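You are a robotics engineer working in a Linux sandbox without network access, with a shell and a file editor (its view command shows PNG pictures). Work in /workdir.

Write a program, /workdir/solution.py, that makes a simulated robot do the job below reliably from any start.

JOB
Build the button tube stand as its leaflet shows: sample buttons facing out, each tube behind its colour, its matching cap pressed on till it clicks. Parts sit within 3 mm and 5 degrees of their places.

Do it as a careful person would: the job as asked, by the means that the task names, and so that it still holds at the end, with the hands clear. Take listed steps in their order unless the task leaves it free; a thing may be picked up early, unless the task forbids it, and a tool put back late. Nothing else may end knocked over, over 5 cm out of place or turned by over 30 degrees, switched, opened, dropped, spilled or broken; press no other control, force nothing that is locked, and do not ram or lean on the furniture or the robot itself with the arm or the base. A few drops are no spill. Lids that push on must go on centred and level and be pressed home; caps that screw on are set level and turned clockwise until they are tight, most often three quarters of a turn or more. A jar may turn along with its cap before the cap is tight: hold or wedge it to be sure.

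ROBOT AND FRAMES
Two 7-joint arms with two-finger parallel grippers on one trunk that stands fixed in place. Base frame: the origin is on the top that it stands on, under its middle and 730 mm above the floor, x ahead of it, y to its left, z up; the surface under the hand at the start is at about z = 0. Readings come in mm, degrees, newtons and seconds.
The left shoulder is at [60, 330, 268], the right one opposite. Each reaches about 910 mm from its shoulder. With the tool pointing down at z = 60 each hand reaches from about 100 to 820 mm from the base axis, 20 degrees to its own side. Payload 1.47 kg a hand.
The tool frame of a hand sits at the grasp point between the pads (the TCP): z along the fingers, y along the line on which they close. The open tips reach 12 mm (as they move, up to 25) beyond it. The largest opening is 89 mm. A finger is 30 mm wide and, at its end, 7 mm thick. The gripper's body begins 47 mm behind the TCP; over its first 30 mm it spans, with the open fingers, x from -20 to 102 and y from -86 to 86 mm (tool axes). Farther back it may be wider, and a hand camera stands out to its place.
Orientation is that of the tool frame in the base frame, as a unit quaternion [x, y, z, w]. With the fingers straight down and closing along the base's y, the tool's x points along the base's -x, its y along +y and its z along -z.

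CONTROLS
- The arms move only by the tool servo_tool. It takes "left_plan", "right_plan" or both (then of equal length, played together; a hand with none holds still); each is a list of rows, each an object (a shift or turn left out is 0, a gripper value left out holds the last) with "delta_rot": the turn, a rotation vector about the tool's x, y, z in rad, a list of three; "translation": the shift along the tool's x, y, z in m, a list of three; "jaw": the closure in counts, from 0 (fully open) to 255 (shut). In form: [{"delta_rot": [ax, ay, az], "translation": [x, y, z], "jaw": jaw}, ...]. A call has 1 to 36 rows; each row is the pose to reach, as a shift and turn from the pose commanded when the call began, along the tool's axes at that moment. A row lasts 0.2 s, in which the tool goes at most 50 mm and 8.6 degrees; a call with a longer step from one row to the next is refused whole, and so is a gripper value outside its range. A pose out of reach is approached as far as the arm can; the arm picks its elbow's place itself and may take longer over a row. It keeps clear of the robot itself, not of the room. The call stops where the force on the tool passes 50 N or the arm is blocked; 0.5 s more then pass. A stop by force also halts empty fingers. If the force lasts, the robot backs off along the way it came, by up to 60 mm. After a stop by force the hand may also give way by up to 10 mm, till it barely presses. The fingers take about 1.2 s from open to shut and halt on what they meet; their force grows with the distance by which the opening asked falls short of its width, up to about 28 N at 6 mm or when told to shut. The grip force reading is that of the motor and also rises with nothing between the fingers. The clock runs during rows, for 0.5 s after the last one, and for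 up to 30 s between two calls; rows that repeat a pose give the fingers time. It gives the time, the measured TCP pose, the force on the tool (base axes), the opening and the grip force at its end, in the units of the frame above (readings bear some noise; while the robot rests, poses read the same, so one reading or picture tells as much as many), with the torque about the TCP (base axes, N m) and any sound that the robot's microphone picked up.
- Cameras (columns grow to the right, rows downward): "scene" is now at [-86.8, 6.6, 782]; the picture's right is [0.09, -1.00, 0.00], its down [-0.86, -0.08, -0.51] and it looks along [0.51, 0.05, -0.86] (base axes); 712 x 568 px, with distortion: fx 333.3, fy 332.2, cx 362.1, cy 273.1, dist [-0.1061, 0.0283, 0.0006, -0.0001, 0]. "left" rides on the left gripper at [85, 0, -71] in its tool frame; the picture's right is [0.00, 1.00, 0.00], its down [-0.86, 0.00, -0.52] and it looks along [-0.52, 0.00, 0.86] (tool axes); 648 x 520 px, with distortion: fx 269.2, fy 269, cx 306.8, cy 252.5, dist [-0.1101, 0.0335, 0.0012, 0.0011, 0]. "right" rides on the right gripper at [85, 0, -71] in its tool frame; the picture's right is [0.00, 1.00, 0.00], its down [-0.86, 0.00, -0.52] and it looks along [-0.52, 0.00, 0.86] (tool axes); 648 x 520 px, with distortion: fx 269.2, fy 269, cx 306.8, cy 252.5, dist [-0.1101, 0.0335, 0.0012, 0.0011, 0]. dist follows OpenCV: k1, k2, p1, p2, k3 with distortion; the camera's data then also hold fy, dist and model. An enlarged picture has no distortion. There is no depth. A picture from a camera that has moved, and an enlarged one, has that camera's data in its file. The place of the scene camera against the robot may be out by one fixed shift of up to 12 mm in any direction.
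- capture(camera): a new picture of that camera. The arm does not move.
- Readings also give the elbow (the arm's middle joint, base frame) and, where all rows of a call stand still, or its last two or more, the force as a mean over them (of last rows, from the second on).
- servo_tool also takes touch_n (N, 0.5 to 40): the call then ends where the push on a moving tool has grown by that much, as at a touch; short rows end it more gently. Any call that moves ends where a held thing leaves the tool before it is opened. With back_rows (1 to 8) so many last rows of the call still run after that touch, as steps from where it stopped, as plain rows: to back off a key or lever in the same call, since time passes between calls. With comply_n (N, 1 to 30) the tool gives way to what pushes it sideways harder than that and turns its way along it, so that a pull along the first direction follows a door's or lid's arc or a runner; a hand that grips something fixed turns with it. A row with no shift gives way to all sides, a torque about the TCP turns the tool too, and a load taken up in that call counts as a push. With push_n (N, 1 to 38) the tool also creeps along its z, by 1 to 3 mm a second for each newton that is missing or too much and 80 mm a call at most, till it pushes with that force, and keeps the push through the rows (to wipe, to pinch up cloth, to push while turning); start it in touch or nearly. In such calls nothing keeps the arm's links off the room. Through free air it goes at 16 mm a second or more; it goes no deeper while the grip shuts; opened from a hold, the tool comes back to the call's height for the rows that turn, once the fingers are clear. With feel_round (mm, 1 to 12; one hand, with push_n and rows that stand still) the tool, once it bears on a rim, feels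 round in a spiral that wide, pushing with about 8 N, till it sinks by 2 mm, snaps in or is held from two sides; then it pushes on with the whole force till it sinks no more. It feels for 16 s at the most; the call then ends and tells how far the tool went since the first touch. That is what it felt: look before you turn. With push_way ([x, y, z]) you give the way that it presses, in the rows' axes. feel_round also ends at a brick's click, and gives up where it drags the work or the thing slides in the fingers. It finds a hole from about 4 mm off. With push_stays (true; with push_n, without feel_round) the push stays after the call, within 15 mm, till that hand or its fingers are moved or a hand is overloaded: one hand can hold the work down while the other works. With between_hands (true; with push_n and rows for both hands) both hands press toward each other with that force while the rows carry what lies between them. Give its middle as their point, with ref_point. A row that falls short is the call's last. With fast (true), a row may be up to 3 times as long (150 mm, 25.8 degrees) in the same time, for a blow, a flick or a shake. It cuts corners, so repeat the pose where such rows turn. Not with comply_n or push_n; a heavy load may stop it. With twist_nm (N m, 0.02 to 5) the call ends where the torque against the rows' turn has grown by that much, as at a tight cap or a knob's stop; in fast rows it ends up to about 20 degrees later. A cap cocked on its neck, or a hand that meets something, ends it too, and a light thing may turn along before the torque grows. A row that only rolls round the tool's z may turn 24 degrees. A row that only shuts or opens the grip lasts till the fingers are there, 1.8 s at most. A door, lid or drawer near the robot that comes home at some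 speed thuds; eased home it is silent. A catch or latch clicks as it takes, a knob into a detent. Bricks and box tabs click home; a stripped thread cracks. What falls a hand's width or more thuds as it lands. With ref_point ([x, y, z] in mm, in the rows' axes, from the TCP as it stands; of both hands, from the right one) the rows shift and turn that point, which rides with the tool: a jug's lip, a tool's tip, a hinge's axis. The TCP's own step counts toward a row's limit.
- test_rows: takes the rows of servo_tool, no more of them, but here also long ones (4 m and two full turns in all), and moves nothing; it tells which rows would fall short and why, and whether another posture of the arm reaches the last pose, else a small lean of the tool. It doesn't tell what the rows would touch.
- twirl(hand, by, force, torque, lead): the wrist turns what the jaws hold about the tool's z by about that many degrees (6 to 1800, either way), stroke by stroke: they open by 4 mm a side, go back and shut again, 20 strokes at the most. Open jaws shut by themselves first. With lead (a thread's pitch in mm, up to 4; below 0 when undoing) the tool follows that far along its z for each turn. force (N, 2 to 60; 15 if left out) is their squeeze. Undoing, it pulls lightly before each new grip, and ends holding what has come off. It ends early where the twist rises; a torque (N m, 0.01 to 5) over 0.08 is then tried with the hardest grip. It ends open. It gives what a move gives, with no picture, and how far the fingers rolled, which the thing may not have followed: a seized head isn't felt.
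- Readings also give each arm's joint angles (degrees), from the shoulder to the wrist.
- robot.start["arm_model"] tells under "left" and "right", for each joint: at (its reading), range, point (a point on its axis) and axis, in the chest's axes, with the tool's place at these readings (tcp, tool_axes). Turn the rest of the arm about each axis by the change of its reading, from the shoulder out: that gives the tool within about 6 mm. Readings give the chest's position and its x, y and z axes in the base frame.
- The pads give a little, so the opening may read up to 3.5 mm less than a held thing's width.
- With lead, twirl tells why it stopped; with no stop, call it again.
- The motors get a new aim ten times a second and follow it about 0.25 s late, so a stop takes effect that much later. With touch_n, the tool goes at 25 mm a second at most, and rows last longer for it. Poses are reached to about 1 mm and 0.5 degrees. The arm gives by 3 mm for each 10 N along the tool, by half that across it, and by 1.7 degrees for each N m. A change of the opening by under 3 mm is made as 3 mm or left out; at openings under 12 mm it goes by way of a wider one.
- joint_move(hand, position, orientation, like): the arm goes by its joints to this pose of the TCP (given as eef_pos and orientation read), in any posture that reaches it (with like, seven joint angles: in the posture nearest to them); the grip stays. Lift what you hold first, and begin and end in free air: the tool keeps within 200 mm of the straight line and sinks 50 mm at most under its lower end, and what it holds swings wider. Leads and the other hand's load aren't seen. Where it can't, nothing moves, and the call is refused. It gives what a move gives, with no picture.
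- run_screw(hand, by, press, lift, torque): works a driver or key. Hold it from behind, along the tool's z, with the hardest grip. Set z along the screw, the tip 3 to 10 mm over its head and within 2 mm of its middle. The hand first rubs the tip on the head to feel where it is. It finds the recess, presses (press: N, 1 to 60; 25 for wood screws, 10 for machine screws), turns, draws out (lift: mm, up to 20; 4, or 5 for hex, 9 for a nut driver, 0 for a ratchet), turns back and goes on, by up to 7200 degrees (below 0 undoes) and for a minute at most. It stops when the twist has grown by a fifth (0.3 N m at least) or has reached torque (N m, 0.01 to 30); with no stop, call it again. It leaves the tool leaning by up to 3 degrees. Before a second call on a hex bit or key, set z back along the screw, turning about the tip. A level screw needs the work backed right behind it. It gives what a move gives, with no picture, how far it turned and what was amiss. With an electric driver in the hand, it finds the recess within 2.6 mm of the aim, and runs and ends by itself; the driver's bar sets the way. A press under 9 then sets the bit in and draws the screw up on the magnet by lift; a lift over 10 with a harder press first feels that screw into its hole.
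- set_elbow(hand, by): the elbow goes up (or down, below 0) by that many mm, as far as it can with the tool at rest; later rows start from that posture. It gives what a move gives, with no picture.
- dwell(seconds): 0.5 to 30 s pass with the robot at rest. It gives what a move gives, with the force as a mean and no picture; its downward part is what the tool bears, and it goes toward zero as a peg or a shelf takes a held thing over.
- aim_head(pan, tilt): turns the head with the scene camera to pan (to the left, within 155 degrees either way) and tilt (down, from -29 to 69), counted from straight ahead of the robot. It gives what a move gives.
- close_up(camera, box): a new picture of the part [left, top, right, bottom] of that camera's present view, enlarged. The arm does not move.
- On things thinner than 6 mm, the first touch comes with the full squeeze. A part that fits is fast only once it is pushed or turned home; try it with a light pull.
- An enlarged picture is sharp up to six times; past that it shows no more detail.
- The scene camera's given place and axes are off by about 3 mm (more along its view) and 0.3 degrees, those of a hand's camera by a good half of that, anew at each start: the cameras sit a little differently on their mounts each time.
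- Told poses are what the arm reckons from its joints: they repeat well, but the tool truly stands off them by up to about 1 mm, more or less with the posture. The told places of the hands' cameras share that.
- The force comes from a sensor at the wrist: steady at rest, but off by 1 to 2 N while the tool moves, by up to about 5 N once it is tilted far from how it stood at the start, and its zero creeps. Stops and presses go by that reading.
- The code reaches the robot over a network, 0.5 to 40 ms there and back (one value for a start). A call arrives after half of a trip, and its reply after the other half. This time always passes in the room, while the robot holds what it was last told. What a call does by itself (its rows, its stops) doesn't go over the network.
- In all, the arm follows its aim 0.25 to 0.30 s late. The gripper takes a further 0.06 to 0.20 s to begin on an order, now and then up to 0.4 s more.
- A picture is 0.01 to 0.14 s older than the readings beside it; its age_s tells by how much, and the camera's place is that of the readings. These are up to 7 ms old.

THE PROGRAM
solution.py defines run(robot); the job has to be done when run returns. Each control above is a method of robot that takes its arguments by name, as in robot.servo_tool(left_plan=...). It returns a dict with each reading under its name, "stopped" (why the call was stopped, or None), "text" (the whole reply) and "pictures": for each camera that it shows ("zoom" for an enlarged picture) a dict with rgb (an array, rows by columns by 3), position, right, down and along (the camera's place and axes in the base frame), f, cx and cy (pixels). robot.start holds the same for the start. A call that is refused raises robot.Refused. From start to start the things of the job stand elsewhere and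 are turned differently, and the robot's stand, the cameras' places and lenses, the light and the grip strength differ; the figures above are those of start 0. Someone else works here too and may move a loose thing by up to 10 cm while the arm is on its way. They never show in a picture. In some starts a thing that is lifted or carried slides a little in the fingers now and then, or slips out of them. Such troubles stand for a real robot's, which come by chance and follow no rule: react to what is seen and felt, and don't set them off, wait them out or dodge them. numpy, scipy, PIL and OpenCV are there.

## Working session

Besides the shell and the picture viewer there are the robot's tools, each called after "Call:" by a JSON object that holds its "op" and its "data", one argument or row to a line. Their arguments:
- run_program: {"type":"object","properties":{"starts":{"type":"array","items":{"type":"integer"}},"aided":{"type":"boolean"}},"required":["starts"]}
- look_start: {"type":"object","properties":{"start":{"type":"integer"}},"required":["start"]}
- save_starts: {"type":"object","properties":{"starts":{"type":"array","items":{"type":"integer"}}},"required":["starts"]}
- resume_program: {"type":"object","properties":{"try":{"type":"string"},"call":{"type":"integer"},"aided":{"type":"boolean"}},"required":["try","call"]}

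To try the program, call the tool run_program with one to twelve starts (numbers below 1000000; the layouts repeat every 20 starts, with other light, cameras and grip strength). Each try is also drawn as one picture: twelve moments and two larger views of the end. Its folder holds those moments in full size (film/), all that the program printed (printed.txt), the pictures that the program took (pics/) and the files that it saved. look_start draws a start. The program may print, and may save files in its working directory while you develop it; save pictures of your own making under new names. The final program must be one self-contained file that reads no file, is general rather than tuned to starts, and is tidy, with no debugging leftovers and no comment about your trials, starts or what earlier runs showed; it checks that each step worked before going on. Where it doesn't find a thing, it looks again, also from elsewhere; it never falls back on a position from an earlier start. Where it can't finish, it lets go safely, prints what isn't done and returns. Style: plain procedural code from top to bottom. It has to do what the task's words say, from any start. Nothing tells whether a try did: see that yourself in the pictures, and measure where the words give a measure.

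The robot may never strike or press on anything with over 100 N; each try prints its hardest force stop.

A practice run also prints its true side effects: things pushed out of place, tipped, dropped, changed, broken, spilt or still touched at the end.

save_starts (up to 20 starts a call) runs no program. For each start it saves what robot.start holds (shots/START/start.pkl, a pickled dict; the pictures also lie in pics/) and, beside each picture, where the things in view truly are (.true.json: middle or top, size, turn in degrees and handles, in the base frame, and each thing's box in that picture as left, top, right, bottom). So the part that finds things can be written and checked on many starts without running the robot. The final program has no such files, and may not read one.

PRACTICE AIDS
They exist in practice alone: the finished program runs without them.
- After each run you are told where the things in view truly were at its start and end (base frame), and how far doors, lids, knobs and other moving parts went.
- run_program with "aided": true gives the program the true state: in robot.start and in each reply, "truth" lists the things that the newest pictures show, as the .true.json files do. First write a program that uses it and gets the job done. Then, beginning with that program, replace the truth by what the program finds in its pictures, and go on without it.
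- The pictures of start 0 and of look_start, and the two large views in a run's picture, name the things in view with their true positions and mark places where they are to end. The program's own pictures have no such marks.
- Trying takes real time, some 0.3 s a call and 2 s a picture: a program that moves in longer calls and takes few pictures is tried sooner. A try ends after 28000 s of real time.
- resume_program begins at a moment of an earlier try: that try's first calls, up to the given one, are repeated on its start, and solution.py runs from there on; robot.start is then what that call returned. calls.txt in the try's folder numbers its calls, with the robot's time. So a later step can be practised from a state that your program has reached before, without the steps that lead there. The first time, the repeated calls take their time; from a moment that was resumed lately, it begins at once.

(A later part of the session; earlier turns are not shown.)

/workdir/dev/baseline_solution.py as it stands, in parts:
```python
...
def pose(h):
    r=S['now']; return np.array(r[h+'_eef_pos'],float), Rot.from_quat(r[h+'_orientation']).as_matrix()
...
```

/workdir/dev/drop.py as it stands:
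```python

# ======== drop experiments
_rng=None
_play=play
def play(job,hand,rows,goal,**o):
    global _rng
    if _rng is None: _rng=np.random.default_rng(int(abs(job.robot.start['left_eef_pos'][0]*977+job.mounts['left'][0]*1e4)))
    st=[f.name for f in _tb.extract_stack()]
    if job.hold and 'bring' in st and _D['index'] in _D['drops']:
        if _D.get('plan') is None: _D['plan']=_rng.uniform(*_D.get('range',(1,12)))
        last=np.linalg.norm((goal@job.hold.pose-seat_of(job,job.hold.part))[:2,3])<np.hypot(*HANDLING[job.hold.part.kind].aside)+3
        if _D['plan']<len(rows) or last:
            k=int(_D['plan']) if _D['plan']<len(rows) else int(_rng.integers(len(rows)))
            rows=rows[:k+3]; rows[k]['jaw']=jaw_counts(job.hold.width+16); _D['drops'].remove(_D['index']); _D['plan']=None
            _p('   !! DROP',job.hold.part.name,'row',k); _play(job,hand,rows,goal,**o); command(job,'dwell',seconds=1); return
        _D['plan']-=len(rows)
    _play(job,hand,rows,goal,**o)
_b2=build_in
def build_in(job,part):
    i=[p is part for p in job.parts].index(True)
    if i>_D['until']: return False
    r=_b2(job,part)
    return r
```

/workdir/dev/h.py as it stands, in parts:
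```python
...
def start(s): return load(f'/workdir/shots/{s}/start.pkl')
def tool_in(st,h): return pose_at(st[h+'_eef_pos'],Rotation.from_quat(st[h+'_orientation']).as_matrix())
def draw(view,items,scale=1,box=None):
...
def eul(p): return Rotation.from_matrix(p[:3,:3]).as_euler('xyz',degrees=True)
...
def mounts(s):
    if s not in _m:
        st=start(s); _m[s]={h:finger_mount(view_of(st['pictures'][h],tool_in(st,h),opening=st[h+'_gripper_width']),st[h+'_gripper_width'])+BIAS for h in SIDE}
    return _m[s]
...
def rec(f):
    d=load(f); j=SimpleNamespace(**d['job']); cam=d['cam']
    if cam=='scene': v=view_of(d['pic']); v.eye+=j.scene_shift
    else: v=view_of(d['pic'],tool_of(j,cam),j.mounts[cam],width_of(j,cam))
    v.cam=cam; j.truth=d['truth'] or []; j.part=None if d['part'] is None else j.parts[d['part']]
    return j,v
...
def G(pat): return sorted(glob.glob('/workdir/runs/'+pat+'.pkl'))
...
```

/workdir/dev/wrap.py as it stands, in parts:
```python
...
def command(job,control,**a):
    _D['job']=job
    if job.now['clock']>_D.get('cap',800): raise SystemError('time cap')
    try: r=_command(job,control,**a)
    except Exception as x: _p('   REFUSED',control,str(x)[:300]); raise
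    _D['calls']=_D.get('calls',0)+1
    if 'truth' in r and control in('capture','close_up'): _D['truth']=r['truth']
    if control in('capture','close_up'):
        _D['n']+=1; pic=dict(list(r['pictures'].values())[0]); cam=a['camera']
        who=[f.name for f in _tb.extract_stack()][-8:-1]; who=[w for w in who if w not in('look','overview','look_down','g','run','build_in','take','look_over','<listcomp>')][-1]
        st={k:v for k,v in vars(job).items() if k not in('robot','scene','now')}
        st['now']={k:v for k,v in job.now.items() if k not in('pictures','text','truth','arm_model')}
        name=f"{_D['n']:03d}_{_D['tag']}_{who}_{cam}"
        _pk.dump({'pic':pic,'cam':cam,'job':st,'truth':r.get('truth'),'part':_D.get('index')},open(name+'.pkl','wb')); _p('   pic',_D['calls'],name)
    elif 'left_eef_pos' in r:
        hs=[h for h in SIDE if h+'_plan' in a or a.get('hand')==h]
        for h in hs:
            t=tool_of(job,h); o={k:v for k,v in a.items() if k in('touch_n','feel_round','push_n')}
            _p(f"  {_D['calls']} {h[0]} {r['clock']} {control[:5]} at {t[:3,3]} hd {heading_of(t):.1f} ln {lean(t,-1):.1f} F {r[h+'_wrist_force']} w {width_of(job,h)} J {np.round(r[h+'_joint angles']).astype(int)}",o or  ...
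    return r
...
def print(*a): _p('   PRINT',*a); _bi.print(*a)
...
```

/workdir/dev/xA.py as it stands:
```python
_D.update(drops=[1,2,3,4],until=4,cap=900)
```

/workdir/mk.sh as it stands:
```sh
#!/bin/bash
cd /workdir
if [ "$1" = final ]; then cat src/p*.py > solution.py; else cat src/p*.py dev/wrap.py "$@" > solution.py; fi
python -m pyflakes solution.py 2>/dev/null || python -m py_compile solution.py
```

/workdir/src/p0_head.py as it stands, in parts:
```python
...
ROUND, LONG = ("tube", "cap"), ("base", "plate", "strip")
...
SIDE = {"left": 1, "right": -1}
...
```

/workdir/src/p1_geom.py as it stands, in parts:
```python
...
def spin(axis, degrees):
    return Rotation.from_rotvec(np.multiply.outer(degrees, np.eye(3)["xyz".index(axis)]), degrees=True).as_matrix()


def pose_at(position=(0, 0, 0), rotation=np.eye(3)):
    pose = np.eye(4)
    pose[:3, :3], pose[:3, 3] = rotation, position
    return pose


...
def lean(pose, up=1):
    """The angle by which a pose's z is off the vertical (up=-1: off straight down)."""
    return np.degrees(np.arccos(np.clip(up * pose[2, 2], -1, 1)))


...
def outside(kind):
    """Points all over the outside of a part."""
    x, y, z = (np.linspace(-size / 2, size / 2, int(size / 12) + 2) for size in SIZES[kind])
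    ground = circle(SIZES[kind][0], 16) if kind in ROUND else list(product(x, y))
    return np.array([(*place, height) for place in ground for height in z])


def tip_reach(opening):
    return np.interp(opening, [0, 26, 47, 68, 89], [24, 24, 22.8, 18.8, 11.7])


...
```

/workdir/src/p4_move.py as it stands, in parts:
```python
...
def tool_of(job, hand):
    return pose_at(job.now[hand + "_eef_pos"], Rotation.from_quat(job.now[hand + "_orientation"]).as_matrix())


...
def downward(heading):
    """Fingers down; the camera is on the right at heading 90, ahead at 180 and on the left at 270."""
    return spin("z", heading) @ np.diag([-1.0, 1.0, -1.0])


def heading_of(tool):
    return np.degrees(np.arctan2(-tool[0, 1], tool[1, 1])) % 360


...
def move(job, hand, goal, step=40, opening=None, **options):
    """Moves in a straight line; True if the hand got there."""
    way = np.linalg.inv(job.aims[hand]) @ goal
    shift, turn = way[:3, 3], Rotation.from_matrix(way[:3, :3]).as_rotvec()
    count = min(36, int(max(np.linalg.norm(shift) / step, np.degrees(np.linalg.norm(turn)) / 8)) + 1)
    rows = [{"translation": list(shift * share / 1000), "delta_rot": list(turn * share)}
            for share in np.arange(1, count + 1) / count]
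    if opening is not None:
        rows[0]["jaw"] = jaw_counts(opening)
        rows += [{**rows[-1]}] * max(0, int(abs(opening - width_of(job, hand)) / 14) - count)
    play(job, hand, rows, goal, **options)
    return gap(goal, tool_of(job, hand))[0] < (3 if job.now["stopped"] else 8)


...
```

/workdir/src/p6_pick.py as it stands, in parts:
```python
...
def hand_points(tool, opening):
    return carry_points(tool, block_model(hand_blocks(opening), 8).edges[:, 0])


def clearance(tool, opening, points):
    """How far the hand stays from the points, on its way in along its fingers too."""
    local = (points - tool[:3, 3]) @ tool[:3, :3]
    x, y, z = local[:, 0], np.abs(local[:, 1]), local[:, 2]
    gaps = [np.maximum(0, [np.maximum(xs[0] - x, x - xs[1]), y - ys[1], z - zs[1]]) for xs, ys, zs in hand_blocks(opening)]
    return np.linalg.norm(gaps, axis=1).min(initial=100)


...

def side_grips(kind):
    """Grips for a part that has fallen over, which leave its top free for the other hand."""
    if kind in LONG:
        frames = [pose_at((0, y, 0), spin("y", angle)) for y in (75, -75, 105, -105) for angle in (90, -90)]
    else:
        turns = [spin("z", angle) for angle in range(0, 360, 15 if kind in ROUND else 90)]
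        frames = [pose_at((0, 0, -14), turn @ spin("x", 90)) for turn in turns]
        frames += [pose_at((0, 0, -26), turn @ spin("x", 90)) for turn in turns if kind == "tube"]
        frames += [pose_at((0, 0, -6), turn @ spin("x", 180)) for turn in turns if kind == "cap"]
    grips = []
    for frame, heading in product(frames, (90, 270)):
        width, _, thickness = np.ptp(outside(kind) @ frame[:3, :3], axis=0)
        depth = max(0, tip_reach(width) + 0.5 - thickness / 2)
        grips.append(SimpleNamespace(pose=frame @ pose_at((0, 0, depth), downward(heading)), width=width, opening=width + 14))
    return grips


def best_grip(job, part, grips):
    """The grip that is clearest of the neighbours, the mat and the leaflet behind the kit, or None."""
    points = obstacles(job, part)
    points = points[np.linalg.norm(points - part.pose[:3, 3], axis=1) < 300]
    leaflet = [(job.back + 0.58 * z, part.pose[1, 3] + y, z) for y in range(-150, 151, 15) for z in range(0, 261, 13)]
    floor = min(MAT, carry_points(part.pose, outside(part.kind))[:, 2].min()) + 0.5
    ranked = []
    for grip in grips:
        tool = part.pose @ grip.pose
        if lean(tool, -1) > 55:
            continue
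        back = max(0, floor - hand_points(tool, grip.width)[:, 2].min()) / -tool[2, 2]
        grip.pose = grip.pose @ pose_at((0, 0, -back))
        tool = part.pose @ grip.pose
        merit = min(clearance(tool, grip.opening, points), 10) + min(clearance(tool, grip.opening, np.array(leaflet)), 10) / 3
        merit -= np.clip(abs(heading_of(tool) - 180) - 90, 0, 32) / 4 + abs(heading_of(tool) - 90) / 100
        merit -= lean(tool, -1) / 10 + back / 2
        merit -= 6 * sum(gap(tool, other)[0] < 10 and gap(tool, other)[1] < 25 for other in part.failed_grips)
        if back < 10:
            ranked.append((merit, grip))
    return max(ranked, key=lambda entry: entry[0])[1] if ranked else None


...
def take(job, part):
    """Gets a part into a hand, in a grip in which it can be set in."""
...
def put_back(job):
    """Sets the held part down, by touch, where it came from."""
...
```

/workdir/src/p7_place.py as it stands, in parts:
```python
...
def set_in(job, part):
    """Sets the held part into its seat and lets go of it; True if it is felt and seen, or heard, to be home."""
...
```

Call:
{"op": "run_program", "data": {
  "starts": [19,20,22,23,24,25],
  "aided": true
}}

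```text
start 19: the program ran to its end; ended at 74 s after 34 calls; force stops 0; side effects: none; picture: runs/016_start19/film.png
truly, at the start (base frame, mm): holed plate middle [355.0, 0.0, 26.0], turned -90.0 degrees; sample strip middle [438.0, 0.0, 31.0], turned -90.0 degrees; end piece middle [220.0, 245.0, 45.0], turned -90.0 degrees; end piece middle [220.0, -245.0, 45.0], turned -90.0 degrees; orange button tube middle [365.0, 295.0, 54.0], turned -90.0 degrees; pink button tube middle [300.0, 225.0, 54.0], turned -90.0 degrees; purple button tube middle [430.0, 295.0, 54.0], turned -90.0 degrees; blue button tube middle [300.0, 365.0, 54.0], turned -90.0 degrees; teal button tube middle [382.0, 379.0, 54.0], turned -146.0 degrees; white button tube middle [300.0, 295.0, 54.0], turned -90.0 degrees; black button tube middle [365.0, 225.0, 54.0], turned -90.0 degrees; orange tube cap middle [300.0, -295.0, 19.0], turned -90.0 degrees; pink tube cap middle [365.0, -365.0, 19.0], turned -90.0 degrees; purple tube cap middle [381.0, -215.0, 19.0], turned 171.0 degrees; blue tube cap middle [449.0, -278.0, 19.0], turned -117.0 degrees; teal tube cap middle [300.0, -225.0, 19.0], turned -90.0 degrees
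truly, at the end (base frame, mm): holed plate middle [355.0, 0.0, 26.0], turned -90.0 degrees; sample strip middle [438.0, 0.0, 31.0], turned -90.0 degrees; end piece middle [220.0, 245.0, 45.0], turned -90.0 degrees; end piece middle [141.0, -182.0, 31.0], turned -90.0 degrees; orange button tube middle [365.0, 295.0, 54.0], turned -90.0 degrees; pink button tube middle [300.0, 225.0, 54.0], turned -90.0 degrees; purple button tube middle [430.0, 295.0, 54.0], turned -90.0 degrees; blue button tube middle [300.0, 365.0, 54.0], turned -90.0 degrees; teal button tube middle [382.0, 379.0, 54.0], turned -146.0 degrees; white button tube middle [300.0, 295.0, 54.0], turned -90.0 degrees; black button tube middle [365.0, 225.0, 54.0], turned -90.0 degrees; orange tube cap middle [300.0, -295.0, 19.0], turned -90.0 degrees; pink tube cap middle [365.0, -365.0, 19.0], turned -90.0 degrees; purple tube cap middle [381.0, -215.0, 19.0], turned 171.0 degrees; blue tube cap middle [449.0, -278.0, 19.0], turned -117.0 degrees; teal tube cap middle [300.0, -225.0, 19.0], turned -90.0 degrees
The end piece slipped out
CRASH 'look','overview','look_down','g','run','build_in','take','look_over','<listcomp>')][-1]
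                                                          ~~~~~~~~~~~~~~~~~~~~~~~~~~~~~~~~~~~~~~~~~~~~~~~~~~~~~~~~~~~~~~~~~~~~~~~~~~~~~~~~~~~~~~~~~~~~~~~~~~~~~~~~~~~~~~~~^^^^
IndexError: list index out of range

start 20: the program ran to its end; ended at 65 s after 31 calls; force stops 0; side effects: none; picture: runs/016_start20/film.png
truly, at the start (base frame, mm): holed plate middle [355.0, 0.0, 26.0], turned -90.0 degrees; sample strip middle [438.0, 0.0, 31.0], turned -90.0 degrees; end piece middle [220.0, 245.0, 45.0], turned -90.0 degrees; end piece middle [220.0, -245.0, 45.0], turned -90.0 degrees; orange button tube middle [365.0, 295.0, 54.0], turned -90.0 degrees; pink button tube middle [300.0, 225.0, 54.0], turned -90.0 degrees; purple button tube middle [430.0, 295.0, 54.0], turned -90.0 degrees; blue button tube middle [300.0, 365.0, 54.0], turned -90.0 degrees; teal button tube middle [365.0, 365.0, 54.0], turned -90.0 degrees; white button tube middle [300.0, 295.0, 54.0], turned -90.0 degrees; black button tube middle [365.0, 225.0, 54.0], turned -90.0 degrees; orange tube cap middle [300.0, -295.0, 19.0], turned -90.0 degrees; pink tube cap middle [384.0, -365.0, 19.0], turned 150.0 degrees; purple tube cap middle [365.0, -225.0, 19.0], turned -90.0 degrees; blue tube cap middle [433.0, -277.0, 19.0], turned 91.0 degrees; teal tube cap middle [300.0, -225.0, 19.0], turned -90.0 degrees
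truly, at the end (base frame, mm): holed plate middle [355.0, 0.0, 26.0], turned -90.0 degrees; sample strip middle [438.0, 0.0, 31.0], turned -90.0 degrees; end piece middle [216.0, 208.0, 45.0], turned -89.0 degrees; end piece middle [220.0, -245.0, 45.0], turned -90.0 degrees; orange button tube middle [365.0, 295.0, 54.0], turned -90.0 degrees; pink button tube middle [300.0, 225.0, 54.0], turned -90.0 degrees; purple button tube middle [430.0, 295.0, 54.0], turned -90.0 degrees; blue button tube middle [300.0, 365.0, 54.0], turned -90.0 degrees; teal button tube middle [365.0, 365.0, 54.0], turned -90.0 degrees; white button tube middle [300.0, 295.0, 54.0], turned -90.0 degrees; black button tube middle [365.0, 225.0, 54.0], turned -90.0 degrees; orange tube cap middle [300.0, -295.0, 19.0], turned -90.0 degrees; pink tube cap middle [384.0, -365.0, 19.0], turned 150.0 degrees; purple tube cap middle [365.0, -225.0, 19.0], turned -90.0 degrees; blue tube cap middle [433.0, -277.0, 19.0], turned 91.0 degrees; teal tube cap middle [300.0, -225.0, 19.0], turned -90.0 degrees
The end piece slipped out
CRASH 'look','overview','look_down','g','run','build_in','take','look_over','<listcomp>')][-1]
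                                                          ~~~~~~~~~~~~~~~~~~~~~~~~~~~~~~~~~~~~~~~~~~~~~~~~~~~~~~~~~~~~~~~~~~~~~~~~~~~~~~~~~~~~~~~~~~~~~~~~~~~~~~~~~~~~~~~~^^^^
IndexError: list index out of range

start 22: the program ran to its end; ended at 75 s after 34 calls; force stops 0; side effects: none; picture: runs/016_start22/film.png
truly, at the start (base frame, mm): holed plate middle [355.0, 0.0, 26.0], turned -90.0 degrees; sample strip middle [438.0, 0.0, 31.0], turned -90.0 degrees; end piece middle [220.0, 245.0, 45.0], turned -90.0 degrees; end piece middle [220.0, -245.0, 45.0], turned -90.0 degrees; orange button tube middle [365.0, 295.0, 54.0], turned -90.0 degrees; pink button tube middle [300.0, 225.0, 54.0], turned -90.0 degrees; purple button tube middle [430.0, 295.0, 54.0], turned -90.0 degrees; blue button tube middle [300.0, 365.0, 54.0], turned -90.0 degrees; teal button tube middle [365.0, 365.0, 54.0], turned -90.0 degrees; white button tube middle [300.0, 295.0, 54.0], turned -90.0 degrees; black button tube middle [365.0, 225.0, 54.0], turned -90.0 degrees; orange tube cap middle [319.0, -309.0, 19.0], turned 88.0 degrees; pink tube cap middle [365.0, -365.0, 19.0], turned -90.0 degrees; purple tube cap middle [365.0, -225.0, 19.0], turned -90.0 degrees; blue tube cap middle [441.0, -290.0, 19.0], turned 115.0 degrees; teal tube cap middle [300.0, -225.0, 19.0], turned -90.0 degrees
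truly, at the end (base frame, mm): holed plate middle [355.0, 0.0, 26.0], turned -90.0 degrees; sample strip middle [438.0, 0.0, 31.0], turned -90.0 degrees; end piece middle [220.0, 245.0, 45.0], turned -92.0 degrees; end piece middle [220.0, -245.0, 45.0], turned -90.0 degrees; orange button tube middle [365.0, 295.0, 54.0], turned -90.0 degrees; pink button tube middle [300.0, 225.0, 54.0], turned -90.0 degrees; purple button tube middle [430.0, 295.0, 54.0], turned -90.0 degrees; blue button tube middle [300.0, 365.0, 54.0], turned -90.0 degrees; teal button tube middle [365.0, 365.0, 54.0], turned -90.0 degrees; white button tube middle [300.0, 295.0, 54.0], turned -90.0 degrees; black button tube middle [365.0, 225.0, 54.0], turned -90.0 degrees; orange tube cap middle [319.0, -309.0, 19.0], turned 88.0 degrees; pink tube cap middle [365.0, -365.0, 19.0], turned -90.0 degrees; purple tube cap middle [365.0, -225.0, 19.0], turned -90.0 degrees; blue tube cap middle [441.0, -290.0, 19.0], turned 115.0 degrees; teal tube cap middle [300.0, -225.0, 19.0], turned -90.0 degrees
The end piece slipped out
CRASH 'look','overview','look_down','g','run','build_in','take','look_over','<listcomp>')][-1]
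                                                          ~~~~~~~~~~~~~~~~~~~~~~~~~~~~~~~~~~~~~~~~~~~~~~~~~~~~~~~~~~~~~~~~~~~~~~~~~~~~~~~~~~~~~~~~~~~~~~~~~~~~~~~~~~~~~~~~^^^^
IndexError: list index out of range

start 23: the program ran to its end; ended at 74 s after 34 calls; force stops 0; side effects: none; picture: runs/016_start23/film.png
truly, at the start (base frame, mm): holed plate middle [355.0, 0.0, 26.0], turned -90.0 degrees; sample strip middle [438.0, 0.0, 31.0], turned -90.0 degrees; end piece middle [220.0, 245.0, 45.0], turned -90.0 degrees; end piece middle [220.0, -245.0, 45.0], turned -90.0 degrees; orange button tube middle [365.0, 295.0, 54.0], turned -90.0 degrees; pink button tube middle [300.0, 225.0, 54.0], turned -90.0 degrees; purple button tube middle [430.0, 295.0, 54.0], turned -90.0 degrees; blue button tube middle [300.0, 365.0, 54.0], turned -90.0 degrees; teal button tube middle [365.0, 365.0, 54.0], turned -90.0 degrees; white button tube middle [300.0, 295.0, 54.0], turned -90.0 degrees; black button tube middle [365.0, 225.0, 54.0], turned -90.0 degrees; orange tube cap middle [300.0, -295.0, 19.0], turned -90.0 degrees; pink tube cap middle [365.0, -365.0, 19.0], turned -90.0 degrees; purple tube cap middle [365.0, -225.0, 19.0], turned -90.0 degrees; blue tube cap middle [430.0, -295.0, 19.0], turned -90.0 degrees; teal tube cap middle [286.0, -207.0, 19.0], turned -18.0 degrees
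truly, at the end (base frame, mm): holed plate middle [355.0, 0.0, 26.0], turned -90.0 degrees; sample strip middle [438.0, 0.0, 31.0], turned -90.0 degrees; end piece middle [219.0, 194.0, 29.0], turned -91.0 degrees; end piece middle [220.0, -245.0, 45.0], turned -90.0 degrees; orange button tube middle [365.0, 295.0, 54.0], turned -90.0 degrees; pink button tube middle [300.0, 225.0, 54.0], turned -90.0 degrees; purple button tube middle [430.0, 295.0, 54.0], turned -90.0 degrees; blue button tube middle [300.0, 365.0, 54.0], turned -90.0 degrees; teal button tube middle [365.0, 365.0, 54.0], turned -90.0 degrees; white button tube middle [300.0, 295.0, 54.0], turned -90.0 degrees; black button tube middle [365.0, 225.0, 54.0], turned -90.0 degrees; orange tube cap middle [300.0, -295.0, 19.0], turned -90.0 degrees; pink tube cap middle [365.0, -365.0, 19.0], turned -90.0 degrees; purple tube cap middle [365.0, -225.0, 19.0], turned -90.0 degrees; blue tube cap middle [430.0, -295.0, 19.0], turned -90.0 degrees; teal tube cap middle [286.0, -207.0, 19.0], turned -18.0 degrees
The end piece slipped out
CRASH 'look','overview','look_down','g','run','build_in','take','look_over','<listcomp>')][-1]
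                                                          ~~~~~~~~~~~~~~~~~~~~~~~~~~~~~~~~~~~~~~~~~~~~~~~~~~~~~~~~~~~~~~~~~~~~~~~~~~~~~~~~~~~~~~~~~~~~~~~~~~~~~~~~~~~~~~~~^^^^
IndexError: list index out of range

start 24: the program ran to its end; ended at 66 s after 31 calls; force stops 0; side effects: none; picture: runs/016_start24/film.png
truly, at the start (base frame, mm): holed plate middle [355.0, 0.0, 26.0], turned -90.0 degrees; sample strip middle [438.0, 0.0, 31.0], turned -90.0 degrees; end piece middle [220.0, 245.0, 45.0], turned -90.0 degrees; end piece middle [220.0, -245.0, 45.0], turned -90.0 degrees; orange button tube middle [365.0, 295.0, 54.0], turned -90.0 degrees; pink button tube middle [300.0, 225.0, 54.0], turned -90.0 degrees; purple button tube middle [430.0, 295.0, 54.0], turned -90.0 degrees; blue button tube middle [300.0, 365.0, 54.0], turned -90.0 degrees; teal button tube middle [365.0, 365.0, 54.0], turned -90.0 degrees; white button tube middle [300.0, 295.0, 54.0], turned -90.0 degrees; black button tube middle [365.0, 225.0, 54.0], turned -90.0 degrees; orange tube cap middle [300.0, -295.0, 19.0], turned -90.0 degrees; pink tube cap middle [365.0, -365.0, 19.0], turned -90.0 degrees; purple tube cap middle [365.0, -211.0, 19.0], turned 109.0 degrees; blue tube cap middle [430.0, -295.0, 19.0], turned -90.0 degrees; teal tube cap middle [300.0, -225.0, 19.0], turned -90.0 degrees
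truly, at the end (base frame, mm): holed plate middle [355.0, 0.0, 26.0], turned -90.0 degrees; sample strip middle [438.0, 0.0, 31.0], turned -90.0 degrees; end piece middle [229.0, 194.0, 29.0], turned -91.0 degrees; end piece middle [220.0, -245.0, 45.0], turned -90.0 degrees; orange button tube middle [365.0, 295.0, 54.0], turned -90.0 degrees; pink button tube middle [300.0, 225.0, 54.0], turned -90.0 degrees; purple button tube middle [430.0, 295.0, 54.0], turned -90.0 degrees; blue button tube middle [300.0, 365.0, 54.0], turned -90.0 degrees; teal button tube middle [365.0, 365.0, 54.0], turned -90.0 degrees; white button tube middle [300.0, 295.0, 54.0], turned -90.0 degrees; black button tube middle [365.0, 225.0, 54.0], turned -90.0 degrees; orange tube cap middle [300.0, -295.0, 19.0], turned -90.0 degrees; pink tube cap middle [365.0, -365.0, 19.0], turned -90.0 degrees; purple tube cap middle [365.0, -211.0, 19.0], turned 109.0 degrees; blue tube cap middle [430.0, -295.0, 19.0], turned -90.0 degrees; teal tube cap middle [300.0, -225.0, 19.0], turned -90.0 degrees
The end piece slipped out
CRASH 'look','overview','look_down','g','run','build_in','take','look_over','<listcomp>')][-1]
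                                                          ~~~~~~~~~~~~~~~~~~~~~~~~~~~~~~~~~~~~~~~~~~~~~~~~~~~~~~~~~~~~~~~~~~~~~~~~~~~~~~~~~~~~~~~~~~~~~~~~~~~~~~~~~~~~~~~~^^^^
IndexError: list index out of range

start 25: the program ran to its end; ended at 77 s after 34 calls; force stops 0; side effects: none; picture: runs/016_start25/film.png
truly, at the start (base frame, mm): holed plate middle [405.0, 50.0, 26.0], turned -90.0 degrees; sample strip middle [488.0, 50.0, 31.0], turned -90.0 degrees; end piece middle [270.0, 295.0, 45.0], turned -90.0 degrees; end piece middle [270.0, -195.0, 45.0], turned -90.0 degrees; orange button tube middle [415.0, 345.0, 54.0], turned -90.0 degrees; pink button tube middle [350.0, 275.0, 54.0], turned -90.0 degrees; purple button tube middle [480.0, 345.0, 54.0], turned -90.0 degrees; blue button tube middle [350.0, 415.0, 54.0], turned -90.0 degrees; teal button tube middle [415.0, 415.0, 54.0], turned -90.0 degrees; white button tube middle [350.0, 345.0, 54.0], turned -90.0 degrees; black button tube middle [415.0, 275.0, 54.0], turned -90.0 degrees; orange tube cap middle [364.0, -242.0, 19.0], turned -116.0 degrees; pink tube cap middle [415.0, -315.0, 19.0], turned -90.0 degrees; purple tube cap middle [415.0, -175.0, 19.0], turned -90.0 degrees; blue tube cap middle [470.0, -234.0, 19.0], turned 103.0 degrees; teal tube cap middle [350.0, -175.0, 19.0], turned -90.0 degrees
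truly, at the end (base frame, mm): holed plate middle [405.0, 50.0, 26.0], turned -90.0 degrees; sample strip middle [488.0, 50.0, 31.0], turned -90.0 degrees; end piece middle [270.0, 295.0, 45.0], turned -90.0 degrees; end piece middle [327.0, -139.0, 35.0], turned -90.0 degrees; orange button tube middle [415.0, 345.0, 54.0], turned -90.0 degrees; pink button tube middle [350.0, 275.0, 54.0], turned -90.0 degrees; purple button tube middle [480.0, 345.0, 54.0], turned -90.0 degrees; blue button tube middle [350.0, 415.0, 54.0], turned -90.0 degrees; teal button tube middle [415.0, 415.0, 54.0], turned -90.0 degrees; white button tube middle [350.0, 345.0, 54.0], turned -90.0 degrees; black button tube middle [415.0, 275.0, 54.0], turned -90.0 degrees; orange tube cap middle [364.0, -242.0, 19.0], turned -116.0 degrees; pink tube cap middle [415.0, -315.0, 19.0], turned -90.0 degrees; purple tube cap middle [415.0, -175.0, 19.0], turned -90.0 degrees; blue tube cap middle [470.0, -234.0, 19.0], turned 103.0 degrees; teal tube cap middle [350.0, -175.0, 19.0], turned -90.0 degrees
The end piece slipped out
CRASH 'look','overview','look_down','g','run','build_in','take','look_over','<listcomp>')][-1]
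                                                          ~~~~~~~~~~~~~~~~~~~~~~~~~~~~~~~~~~~~~~~~~~~~~~~~~~~~~~~~~~~~~~~~~~~~~~~~~~~~~~~~~~~~~~~~~~~~~~~~~~~~~~~~~~~~~~~~^^^^
IndexError: list index out of range
```

```bash
cd /workdir && sed -i "s/who=\[w for w in who if w not in('look','overview','look_down','g','run','build_in','take','look_over','<listcomp>')\]\[-1\]/who=(['x']+[w for w in who if w not in('look','overview','look_down','g','run','take','look_over','<listcomp>')])[-1]/" dev/wrap.py && grep -n "who=" dev/wrap.py | cut -c1-250; ./mk.sh dev/drop.py dev/xA.py
cat > dev/mock.py <<'EOF'
import h
from h import *
import __main__
j,_=rec(G('015_start18/006*')[0])
class R:
    class Refused(Exception): pass
    def __init__(s): s.st=dict(j.now); s.tool={k:tool_of(j,k) for k in SIDE}; s.next=None
    def rep(s):
        for k in SIDE: s.st[k+'_eef_pos']=s.tool[k][:3,3]; s.st[k+'_orientation']=Rotation.from_matrix(s.tool[k][:3,:3]).as_quat()
        s.st['stopped']=None; s.st['heard']='snap'; return dict(s.st)
    def servo_tool(s,**a):
        for k in SIDE:
            if k+'_plan' in a:
                r=a[k+'_plan'][-1]; s.tool[k]=s.tool[k]@pose_at(np.array(r.get('translation',[0,0,0]))*1000,Rotation.from_rotvec(r.get('delta_rot',[0,0,0])).as_matrix())
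                jw=[r['jaw'] for r in a[k+'_plan'] if 'jaw' in r]
                if jw: s.st[k+'_gripper_width']=s.next if jw[-1]==255 else np.interp(jw[-1],[0,60,120,180,255],[88.8,68.1,46.7,26,0])
                if V: print('  ',k[0],'servo',s.tool[k][:3,3],'hd %.0f ln %.0f'%(heading_of(s.tool[k]),lean(s.tool[k],-1)),'cam',s.tool[k][:3,0],s.st[k+'_gripper_width'])
        return s.rep()
    def joint_move(s,hand,position,orientation,like):
        s.tool[hand]=pose_at(position,Rotation.from_quat(orientation).as_matrix()); k=hand
        if V: print('  ',k[0],'JOINT',s.tool[k][:3,3],'hd %.0f ln %.0f'%(heading_of(s.tool[k]),lean(s.tool[k],-1)),'cam',s.tool[k][:3,0],np.round(like))
        return s.rep()
j.robot=R()
h.look=lambda *a:None; h.track=lambda p,*a:p.pose; h.measure_hold=lambda *a:None; h.support=lambda *a:1; h.fit=lambda s,p,*a:p
co=h.close_on
def c2(job,hand,part,grip):
    job.robot.next=grip.width
    if job.hold: print('   handover clearance %.1f'%clearance(part.pose@grip.pose,grip.opening,hand_points(job.aims[job.hold.hand],job.hold.width)),'giver cam',job.aims[job.hold.hand][:3,0],'taker cam',(part.pose@grip.pose)[:3,0])
    return co(job,hand,part,grip)
h.close_on=c2
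V=len(sys.argv)>1
for i,rot,z in [(1,spin('x',90),15),(1,spin('z',130)@spin('x',90),15),(1,spin('z',-90)@spin('x',90),15),(1,spin('y',90),35),(1,spin('x',40),30),(3,np.eye(3),14),(3,spin('y',90),35),(4,spin('y',90),13),(4,spin('y',-90),13),(5,spin('x',90),23),(5,spin('z',70)@spin('x',90),23),(12,spin('x',180),20),(12,spin('x',90),25.5)][slice(*map(int,sys.argv[1:])) if V else slice(None)]:
    p=j.parts[i]; old=p.pose; p.pose=pose_at((200,-100 if i in(3,4) else 160,z),rot); print(p.name,eul(p.pose)); t=time.time()
    a=take(j,p); print('   take',a,j.hold and (j.hold.hand,j.hold.pose[:3,3]),'%.1f s'%(time.time()-t))
    if a and i==1: put_back(j); take(j,p)
    if a: print('   set',set_in(j,p))
    p.pose=old; j.hold=None
EOF
cd dev && python mock.py && python mock.py 7 8
```

```text
30:        who=[f.name for f in _tb.extract_stack()][-8:-1]; who=(['x']+[w for w in who if w not in('look','overview','look_down','g','run','take','look_over','<listcomp>')])[-1]
end piece [90.  0.  0.]
   handover clearance 0.0 giver cam [0.   0.71 0.71] taker cam [ 1.  0. -0.]
   take True ('left', array([-0.,  0., 31.])) 0.0 s
   set True
end piece [ 90.   0. 130.]
   handover clearance 0.0 giver cam [0.   0.71 0.71] taker cam [ 1.  0. -0.]
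   take True ('left', array([-0.,  0., 31.])) 0.0 s
   set True
end piece [ 90.   0. -90.]
   handover clearance 12.9 giver cam [-0.   -0.71 -0.71] taker cam [ 1.  0. -0.]
   take True ('left', array([-0.,  0., 31.])) 0.0 s
   set True
end piece [-0. 90.  0.]
   handover clearance 3.8 giver cam [0.   0.71 0.71] taker cam [-0.    0.71 -0.71]
   take True ('left', array([ 0., -0., 31.])) 0.0 s
   set True
end piece [40.  0.  0.]
   take True ('right', array([ 0., -0., 31.])) 0.0 s
   set True
holed plate [0. 0. 0.]
   take True ('left', array([-0.  , -0.  , 17.35])) 0.0 s
   set True
holed plate [-0. 90.  0.]
   handover clearance 0.0 giver cam [-1.  0.  0.] taker cam [ 1. -0. -0.]
   take True ('right', array([ 0.,  0., 13.])) 0.1 s
   set True
sample strip [-0. 90.  0.]
   handover clearance 12.3 giver cam [-1.  0.  0.] taker cam [ 1. -0. -0.]
   take True ('right', array([ 0.  ,  2.15, 25.  ])) 0.1 s
   set True
sample strip [  0. -90.   0.]
   handover clearance 15.8 giver cam [ 1. -0.  0.] taker cam [ 1. -0. -0.]
   take True ('right', array([-0.  , -2.15, 25.  ])) 0.1 s
   set True
blue tube [90.  0.  0.]
   handover clearance 14.0 giver cam [0.   0.71 0.71] taker cam [ 0.5  -0.61  0.61]
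   take True ('left', array([ 0.,  0., 46.])) 0.1 s
   set True
blue tube [90.  0. 70.]
   handover clearance 20.8 giver cam [0.   0.71 0.71] taker cam [ 0.5   0.61 -0.61]
   take True ('left', array([-0., -0., 46.])) 0.1 s
   set True
blue cap [180.   0.   0.]
   handover clearance 1.4 giver cam [ 1. -0. -0.] taker cam [-0.  0.  1.]
   take True ('left', array([ 0. , -0. , 16.5])) 0.3 s
   set True
blue cap [90.  0.  0.]
   handover clearance 0.0 giver cam [0.   0.71 0.71] taker cam [ 0.97 -0.18  0.18]
   take True ('left', array([-0. ,  0. , 16.5])) 0.1 s
   set True
sample strip [-0. 90.  0.]
   r servo [269.86 146.   205.22] hd 181 ln 0 cam [1.   0.02 0.  ] 40.9
   r JOINT [ 300. -450.  330.] hd 270 ln 0 cam [0. 1. 0.] [ -27.  -41.    0.  135.    0.   86. -117.]
   l JOINT [200. -25. 205.] hd 90 ln 0 cam [-0. -1. -0.] [ 68. -15.   0. 137.   0.  58. -22.]
   l servo [200. -25. 155.] hd 90 ln 0 cam [-0. -1.  0.] 58.11333333333333
   l servo [200.   -25.    68.47] hd 90 ln 0 cam [-0. -1.  0.] 58.11333333333333
   l servo [200.   -25.    68.47] hd 90 ln 0 cam [-0. -1.  0.] 58.11333333333333
   l servo [200.   -25.    33.47] hd 90 ln 0 cam [-0. -1.  0.] 58.11333333333333
   l servo [200.   -25.    33.47] hd 90 ln 0 cam [-0. -1.  0.] 44.0
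   l servo [200.   -25.   280.47] hd 90 ln 0 cam [-0. -1.  0.] 44.0
   l servo [389.66  25.43 280.47] hd 90 ln 0 cam [-0. -1.  0.] 44.0
   l JOINT [464.66 -35.09 274.48] hd 0 ln 45 cam [-1.  0. -0.] [  25.   -3.    0.  124.    0.   58. -155.]
   r JOINT [ 389.66 -180.48  323.95] hd 180 ln 45 cam [ 1. -0. -0.] [ -4. -28.   0. 140.   0.  69.  -4.]
   r servo [389.66 -90.48 303.95] hd 180 ln 45 cam [ 1. -0. -0.] 30.14
   r servo [389.66 -90.48 303.95] hd 180 ln 45 cam [ 1.  0. -0.] 30.14
   handover clearance 12.3 giver cam [-1.  0.  0.] taker cam [ 1. -0. -0.]
   r servo [389.66 -65.73 279.2 ] hd 180 ln 45 cam [ 1.  0. -0.] 30.14
   r servo [389.66 -65.73 279.2 ] hd 180 ln 45 cam [ 1.  0. -0.] 10.3
   l servo [464.66 -35.09 274.48] hd 0 ln 45 cam [-1.  0.  0.] 58.11333333333333
   l servo [464.66  -3.27 306.3 ] hd 0 ln 45 cam [-1.  0.  0.] 58.11333333333333
   l servo [464.66  86.73 326.3 ] hd 0 ln 45 cam [-1.  0.  0.] 58.11333333333333
   l JOINT [300. 450. 330.] hd 90 ln 0 cam [-0. -1. -0.] [ -27.  -41.    0.  135.    0.   86. -117.]
   take True ('right', array([ 0.  ,  2.15, 25.  ])) 0.1 s
   r servo [389.66 -65.73 279.2 ] hd 180 ln 45 cam [ 1.  0. -0.] 10.3
   r servo [389.66 -65.73 279.2 ] hd 180 ln 45 cam [ 1.  0. -0.] 10.3
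   r JOINT [387.51 -49.56 285.  ] hd 270 ln 0 cam [0.01 1.   0.  ] [ 41.  -9.   0. 117.   0.  72. -49.]
   r servo [387.51 -49.56 163.  ] hd 270 ln 0 cam [0.01 1.   0.  ] 10.3
   r servo [231.96 -98.84 163.  ] hd 270 ln 0 cam [0.01 1.   0.  ] 10.3
   r servo [253.96 -98.96 163.  ] hd 270 ln 0 cam [0.01 1.   0.  ] 10.3
   r servo [253.95 -99.8   95.26] hd 270 ln 3 cam [ 0.01  1.   -0.05] 10.3
   r servo [253.95 -99.8   79.26] hd 270 ln 3 cam [ 0.01  1.   -0.05] 10.3
   r servo [253.98 -95.    77.26] hd 270 ln 3 cam [ 0.01  1.   -0.05] 10.3
   r servo [253.96 -98.46  68.  ] hd 270 ln 0 cam [0.01 1.   0.  ] 10.3
   r servo [253.96 -98.46  68.  ] hd 270 ln 0 cam [0.01 1.   0.  ] 14.906666666666666
   r servo [253.96 -98.46 113.  ] hd 270 ln 0 cam [0.01 1.   0.  ] 14.906666666666666
   set True<sys>:0: UserWarning: Gimbal lock detected. Setting third angle to zero since it is not possible to uniquely determine all angles.
<sys>:0: UserWarning: Gimbal lock detected. Setting third angle to zero since it is not possible to uniquely determine all angles.
```

```bash
cd /workdir && python - <<'EOF'
s=open('src/p6_pick.py').read()
a=s.index('def side_grips'); b=s.index('def best_grip')
s=s[:a]+'''def side_grips(kind):
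    """Grips for a part that has fallen over; fingers and camera leave its top free for the other hand."""
    if kind in LONG:
        frames = [pose_at((0, y, 0), spin("y", angle)) for y in (-75, -105) for angle in (90, -90)]
    else:
        frames = [pose_at((0, 0, z), spin("x", 90)) for z in ((-14, -26) if kind == "tube" else (-14,))]
        frames += [pose_at((0, 0, -6), spin("x", 180))] * (kind == "cap")
    grips = []
    for frame, turn in product(frames, range(0, 360, 15 if kind in ROUND else 180 if kind in LONG else 90)):
        frame = pose_at(rotation=spin("z", turn)) @ frame
        width, _, thickness = np.ptp(outside(kind) @ frame[:3, :3], axis=0)
        tool = pose_at((0, 0, max(0, tip_reach(width) + 0.5 - thickness / 2)), downward(90))
        grips.append(SimpleNamespace(pose=frame @ tool, width=width, opening=width + 14))
    return grips


'''+s[b:]
open('src/p6_pick.py','w').write(s)
EOF
./mk.sh dev/drop.py dev/xA.py; cd dev && python mock.py 2>&1 | grep -B1 handover; grep -h "search\|samples" ../runs/016_start2[03]/log.txt | cut -c1-150
```

```text
end piece [90.  0.  0.]
   handover clearance 12.9 giver cam [-0.   -0.71 -0.71] taker cam [ 1.  0. -0.]
--
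end piece [ 90.   0. 130.]
   handover clearance 12.9 giver cam [-0.   -0.71 -0.71] taker cam [ 1.  0. -0.]
--
end piece [ 90.   0. -90.]
   handover clearance 12.9 giver cam [-0.   -0.71 -0.71] taker cam [ 1.  0. -0.]
--
end piece [-0. 90.  0.]
   handover clearance 3.8 giver cam [-0.   -0.71 -0.71] taker cam [ 0.   -0.71  0.71]
--
holed plate [-0. 90.  0.]
   handover clearance 4.0 giver cam [-1.  0.  0.] taker cam [ 1. -0. -0.]
--
sample strip [-0. 90.  0.]
   handover clearance 12.3 giver cam [-1.  0.  0.] taker cam [ 1. -0. -0.]
--
sample strip [  0. -90.   0.]
   handover clearance 15.8 giver cam [ 1. -0.  0.] taker cam [ 1. -0. -0.]
--
blue tube [90.  0.  0.]
   handover clearance 30.9 giver cam [-0.   -0.71 -0.71] taker cam [ 0.97 -0.18  0.18]
--
blue tube [90.  0. 70.]
   handover clearance 19.0 giver cam [-0.   -0.71 -0.71] taker cam [ 0.97 -0.18  0.18]
--
blue cap [180.   0.   0.]
   handover clearance 1.4 giver cam [ 1. -0. -0.] taker cam [0. 0. 1.]
--
blue cap [90.  0.  0.]
   handover clearance 1.4 giver cam [-0.   -0.71 -0.71] taker cam [1. 0. 0.]
   search base merit 0.75 (array([249.91,   4.82,  21.  ]), array([-0.  , -0.  ,  0.16])) no truth
   search base merit 0.79 (array([249.37,   4.54,  21.  ]), array([ 0.  , -0.  ,  0.14])) no truth
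   search holed plate merit 0.63 (array([355.43,   0.79,  26.  ]), array([-0.  , -0.  ,  0.15])) err [ 0.43  0.79 -0.  ] yaw 0.15 tilt 0.0/0
   search sample strip merit 0.67 (array([439.91,   0.48,  31.  ]), array([0.  , 0.  , 0.09])) err [-0.09  0.48  0.  ] yaw 0.09 tilt 0.0/0
   search blue cap merit 0.65 (array([ 434.09, -277.6 ,   19.  ]), array([  0.  ,   0.  , 156.89])) err [ 1.09 -0.6  -0.  ] yaw 0.00 tilt 0.0/0
   search purple cap merit 0.56 (array([ 366.03, -225.38,   19.  ]), array([-0.  , -0.  , 10.61])) err [ 1.03 -0.38 -0.  ] yaw 0.00 tilt 0.0/0
   search pink cap merit 0.61 (array([ 384.83, -365.66,   19.  ]), array([  0.  ,   0.  , -75.34])) err [ 0.83 -0.66 -0.  ] yaw 0.00 tilt 0.0/0
   search orange cap merit 0.63 (array([ 301.  , -295.39,   19.  ]), array([ -0.  ,   0.  , -37.41])) err [ 1.   -0.39 -0.  ] yaw 0.00 tilt 0.0/0
   search black cap merit 0.60 (array([ 366.26, -295.62,   19.  ]), array([  0.  ,  -0.  , 166.21])) no truth
   search white cap merit 0.56 (array([ 301.4 , -365.43,   19.  ]), array([  0.  ,  -0.  , 179.13])) no truth
   search teal cap merit 0.60 (array([ 300.95, -224.91,   19.  ]), array([  0.  ,  -0.  , -74.78])) err [ 0.95  0.09 -0.  ] yaw 0.00 tilt 0.0/0
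   search end piece merit 0.50 (array([219.93, 246.01,  44.5 ]), array([   0.  ,   -0.  , -179.06])) err [-0.07  1.01 -0.5 ] yaw 0.94 tilt 0.0/0
   search end piece merit 0.45 (array([ 221.09, -245.58,   44.5 ]), array([-0.  ,  0.  ,  0.72])) err [ 1.09 -0.58 -0.5 ] yaw 0.72 tilt 0.0/0
   search blue tube merit 0.53 (array([300.11, 366.14,  54.  ]), array([   0.  ,    0.  , -134.36])) err [ 0.11  1.14 -0.  ] yaw 0.00 tilt 0.0/0
   search purple tube merit 0.44 (array([429.8 , 296.05,  54.  ]), array([  0. ,  -0. , -29.9])) err [-0.2   1.05  0.  ] yaw 0.00 tilt 0.0/0
   search pink tube merit 0.47 (array([299.76, 226.09,  54.  ]), array([   0.  ,   -0.  , -117.09])) err [-0.24  1.09  0.  ] yaw 0.00 tilt 0.0/0
   search orange tube merit 0.39 (array([364.94, 296.39,  54.  ]), array([-0.  , -0.  , 17.13])) err [-0.06  1.39 -0.  ] yaw 0.00 tilt 0.0/0
   search black tube merit 0.55 (array([364.84, 226.08,  54.  ]), array([-0.  ,  0.  , -1.27])) err [-0.16  1.08 -0.  ] yaw 0.00 tilt 0.0/0
   search white tube merit 0.40 (array([300.06, 296.19,  54.  ]), array([ -0. ,  -0. , -79.4])) err [0.06 1.19 0.  ] yaw 0.00 tilt 0.0/0
   search teal tube merit 0.49 (array([364.82, 366.01,  54.  ]), array([-0.  , -0.  , 27.01])) err [-0.18  1.01 -0.  ] yaw 0.00 tilt 0.0/0
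   pic 17 007__read_samples_scene
   samples True shift [-7.23 -3.68 -3.43] {'left': array([ 84.57,   1.43, -70.47]), 'right': array([ 85.27,   0.51, -72.23])}
   search base merit 0.68 (array([243.32,  -3.94,  21.  ]), array([-0.  , -0.  ,  0.33])) no truth
   search base merit 0.67 (array([242.66,  -4.2 ,  21.  ]), array([-0.  , -0.  ,  0.35])) no truth
   search holed plate merit 0.69 (array([355.24,  -0.15,  26.  ]), array([-0.  ,  0.  , -0.09])) err [ 0.24 -0.15  0.  ] yaw -0.09 tilt 0.0/0
   search sample strip merit 0.61 (array([440.11,   0.51,  31.  ]), array([ 0. , -0. , -0.2])) err [0.11 0.51 0.  ] yaw -0.20 tilt 0.0/0
   search blue cap merit 0.64 (array([ 429.81, -294.8 ,   19.  ]), array([   0.  ,    0.  , -162.72])) err [-0.19  0.2  -0.  ] yaw 0.00 tilt 0.0/0
   search purple cap merit 0.61 (array([ 365.14, -225.01,   19.  ]), array([ -0.  ,   0.  , -20.03])) err [ 0.14 -0.01 -0.  ] yaw 0.00 tilt 0.0/0
   search pink cap merit 0.57 (array([ 364.62, -364.67,   19.  ]), array([  0.  ,   0.  , 165.46])) err [-0.38  0.33 -0.  ] yaw 0.00 tilt 0.0/0
   search orange cap merit 0.67 (array([ 300.34, -294.91,   19.  ]), array([ 0.  ,  0.  , 75.06])) err [0.34 0.09 0.  ] yaw 0.00 tilt 0.0/0
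   search black cap merit 0.63 (array([ 366.28, -278.04,   19.  ]), array([  0.  ,  -0.  , 165.87])) no truth
   search white cap merit 0.51 (array([ 300.18, -376.65,   19.  ]), array([  0.  ,  -0.  , 172.25])) no truth
   search teal cap merit 0.69 (array([ 286.75, -207.15,   19.  ]), array([   0.  ,   -0.  , -161.27])) err [ 0.75 -0.15  0.  ] yaw 0.00 tilt 0.0/0
   search end piece merit 0.55 (array([219.82, 244.71,  44.5 ]), array([  0.  ,  -0.  , 179.87])) err [-0.18 -0.29 -0.5 ] yaw -0.13 tilt 0.0/0
   search end piece merit 0.54 (array([ 220.31, -245.43,   44.5 ]), array([  -0.  ,    0.  , -178.95])) err [ 0.31 -0.43 -0.5 ] yaw 1.05 tilt 0.0/0
   search blue tube merit 0.54 (array([299.38, 365.23,  54.  ]), array([  -0. ,   -0. , -165.6])) err [-0.62  0.23 -0.  ] yaw 0.00 tilt 0.0/0
   search purple tube merit 0.46 (array([429.95, 296.12,  54.  ]), array([-0.  ,  0.  , 95.58])) err [-0.05  1.12 -0.  ] yaw 0.00 tilt 0.0/0
   search pink tube merit 0.48 (array([300.01, 225.05,  54.  ]), array([  0.  ,  -0.  , 115.33])) err [0.01 0.05 0.  ] yaw 0.00 tilt 0.0/0
   search orange tube merit 0.42 (array([364.9 , 295.14,  54.  ]), array([-0.  , -0.  , 63.13])) err [-0.1   0.14  0.  ] yaw 0.00 tilt 0.0/0
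   search black tube merit 0.57 (array([365.18, 224.89,  54.  ]), array([ -0.  ,   0.  , 171.08])) err [ 0.18 -0.11 -0.  ] yaw 0.00 tilt 0.0/0
   search white tube merit 0.41 (array([299.95, 295.24,  54.  ]), array([-0.  , -0.  , 11.56])) err [-0.05  0.24 -0.  ] yaw 0.00 tilt 0.0/0
   search teal tube merit 0.51 (array([364.27, 365.41,  54.  ]), array([   0.  ,   -0.  , -166.55])) err [-0.73  0.41 -0.  ] yaw 0.00 tilt 0.0/0
   pic 17 007__read_samples_scene
   samples True shift [ 0.85  3.32 -7.78] {'left': array([ 85.39,  -0.22, -74.16]), 'right': array([ 85.53,  -0.97, -72.08])}
```

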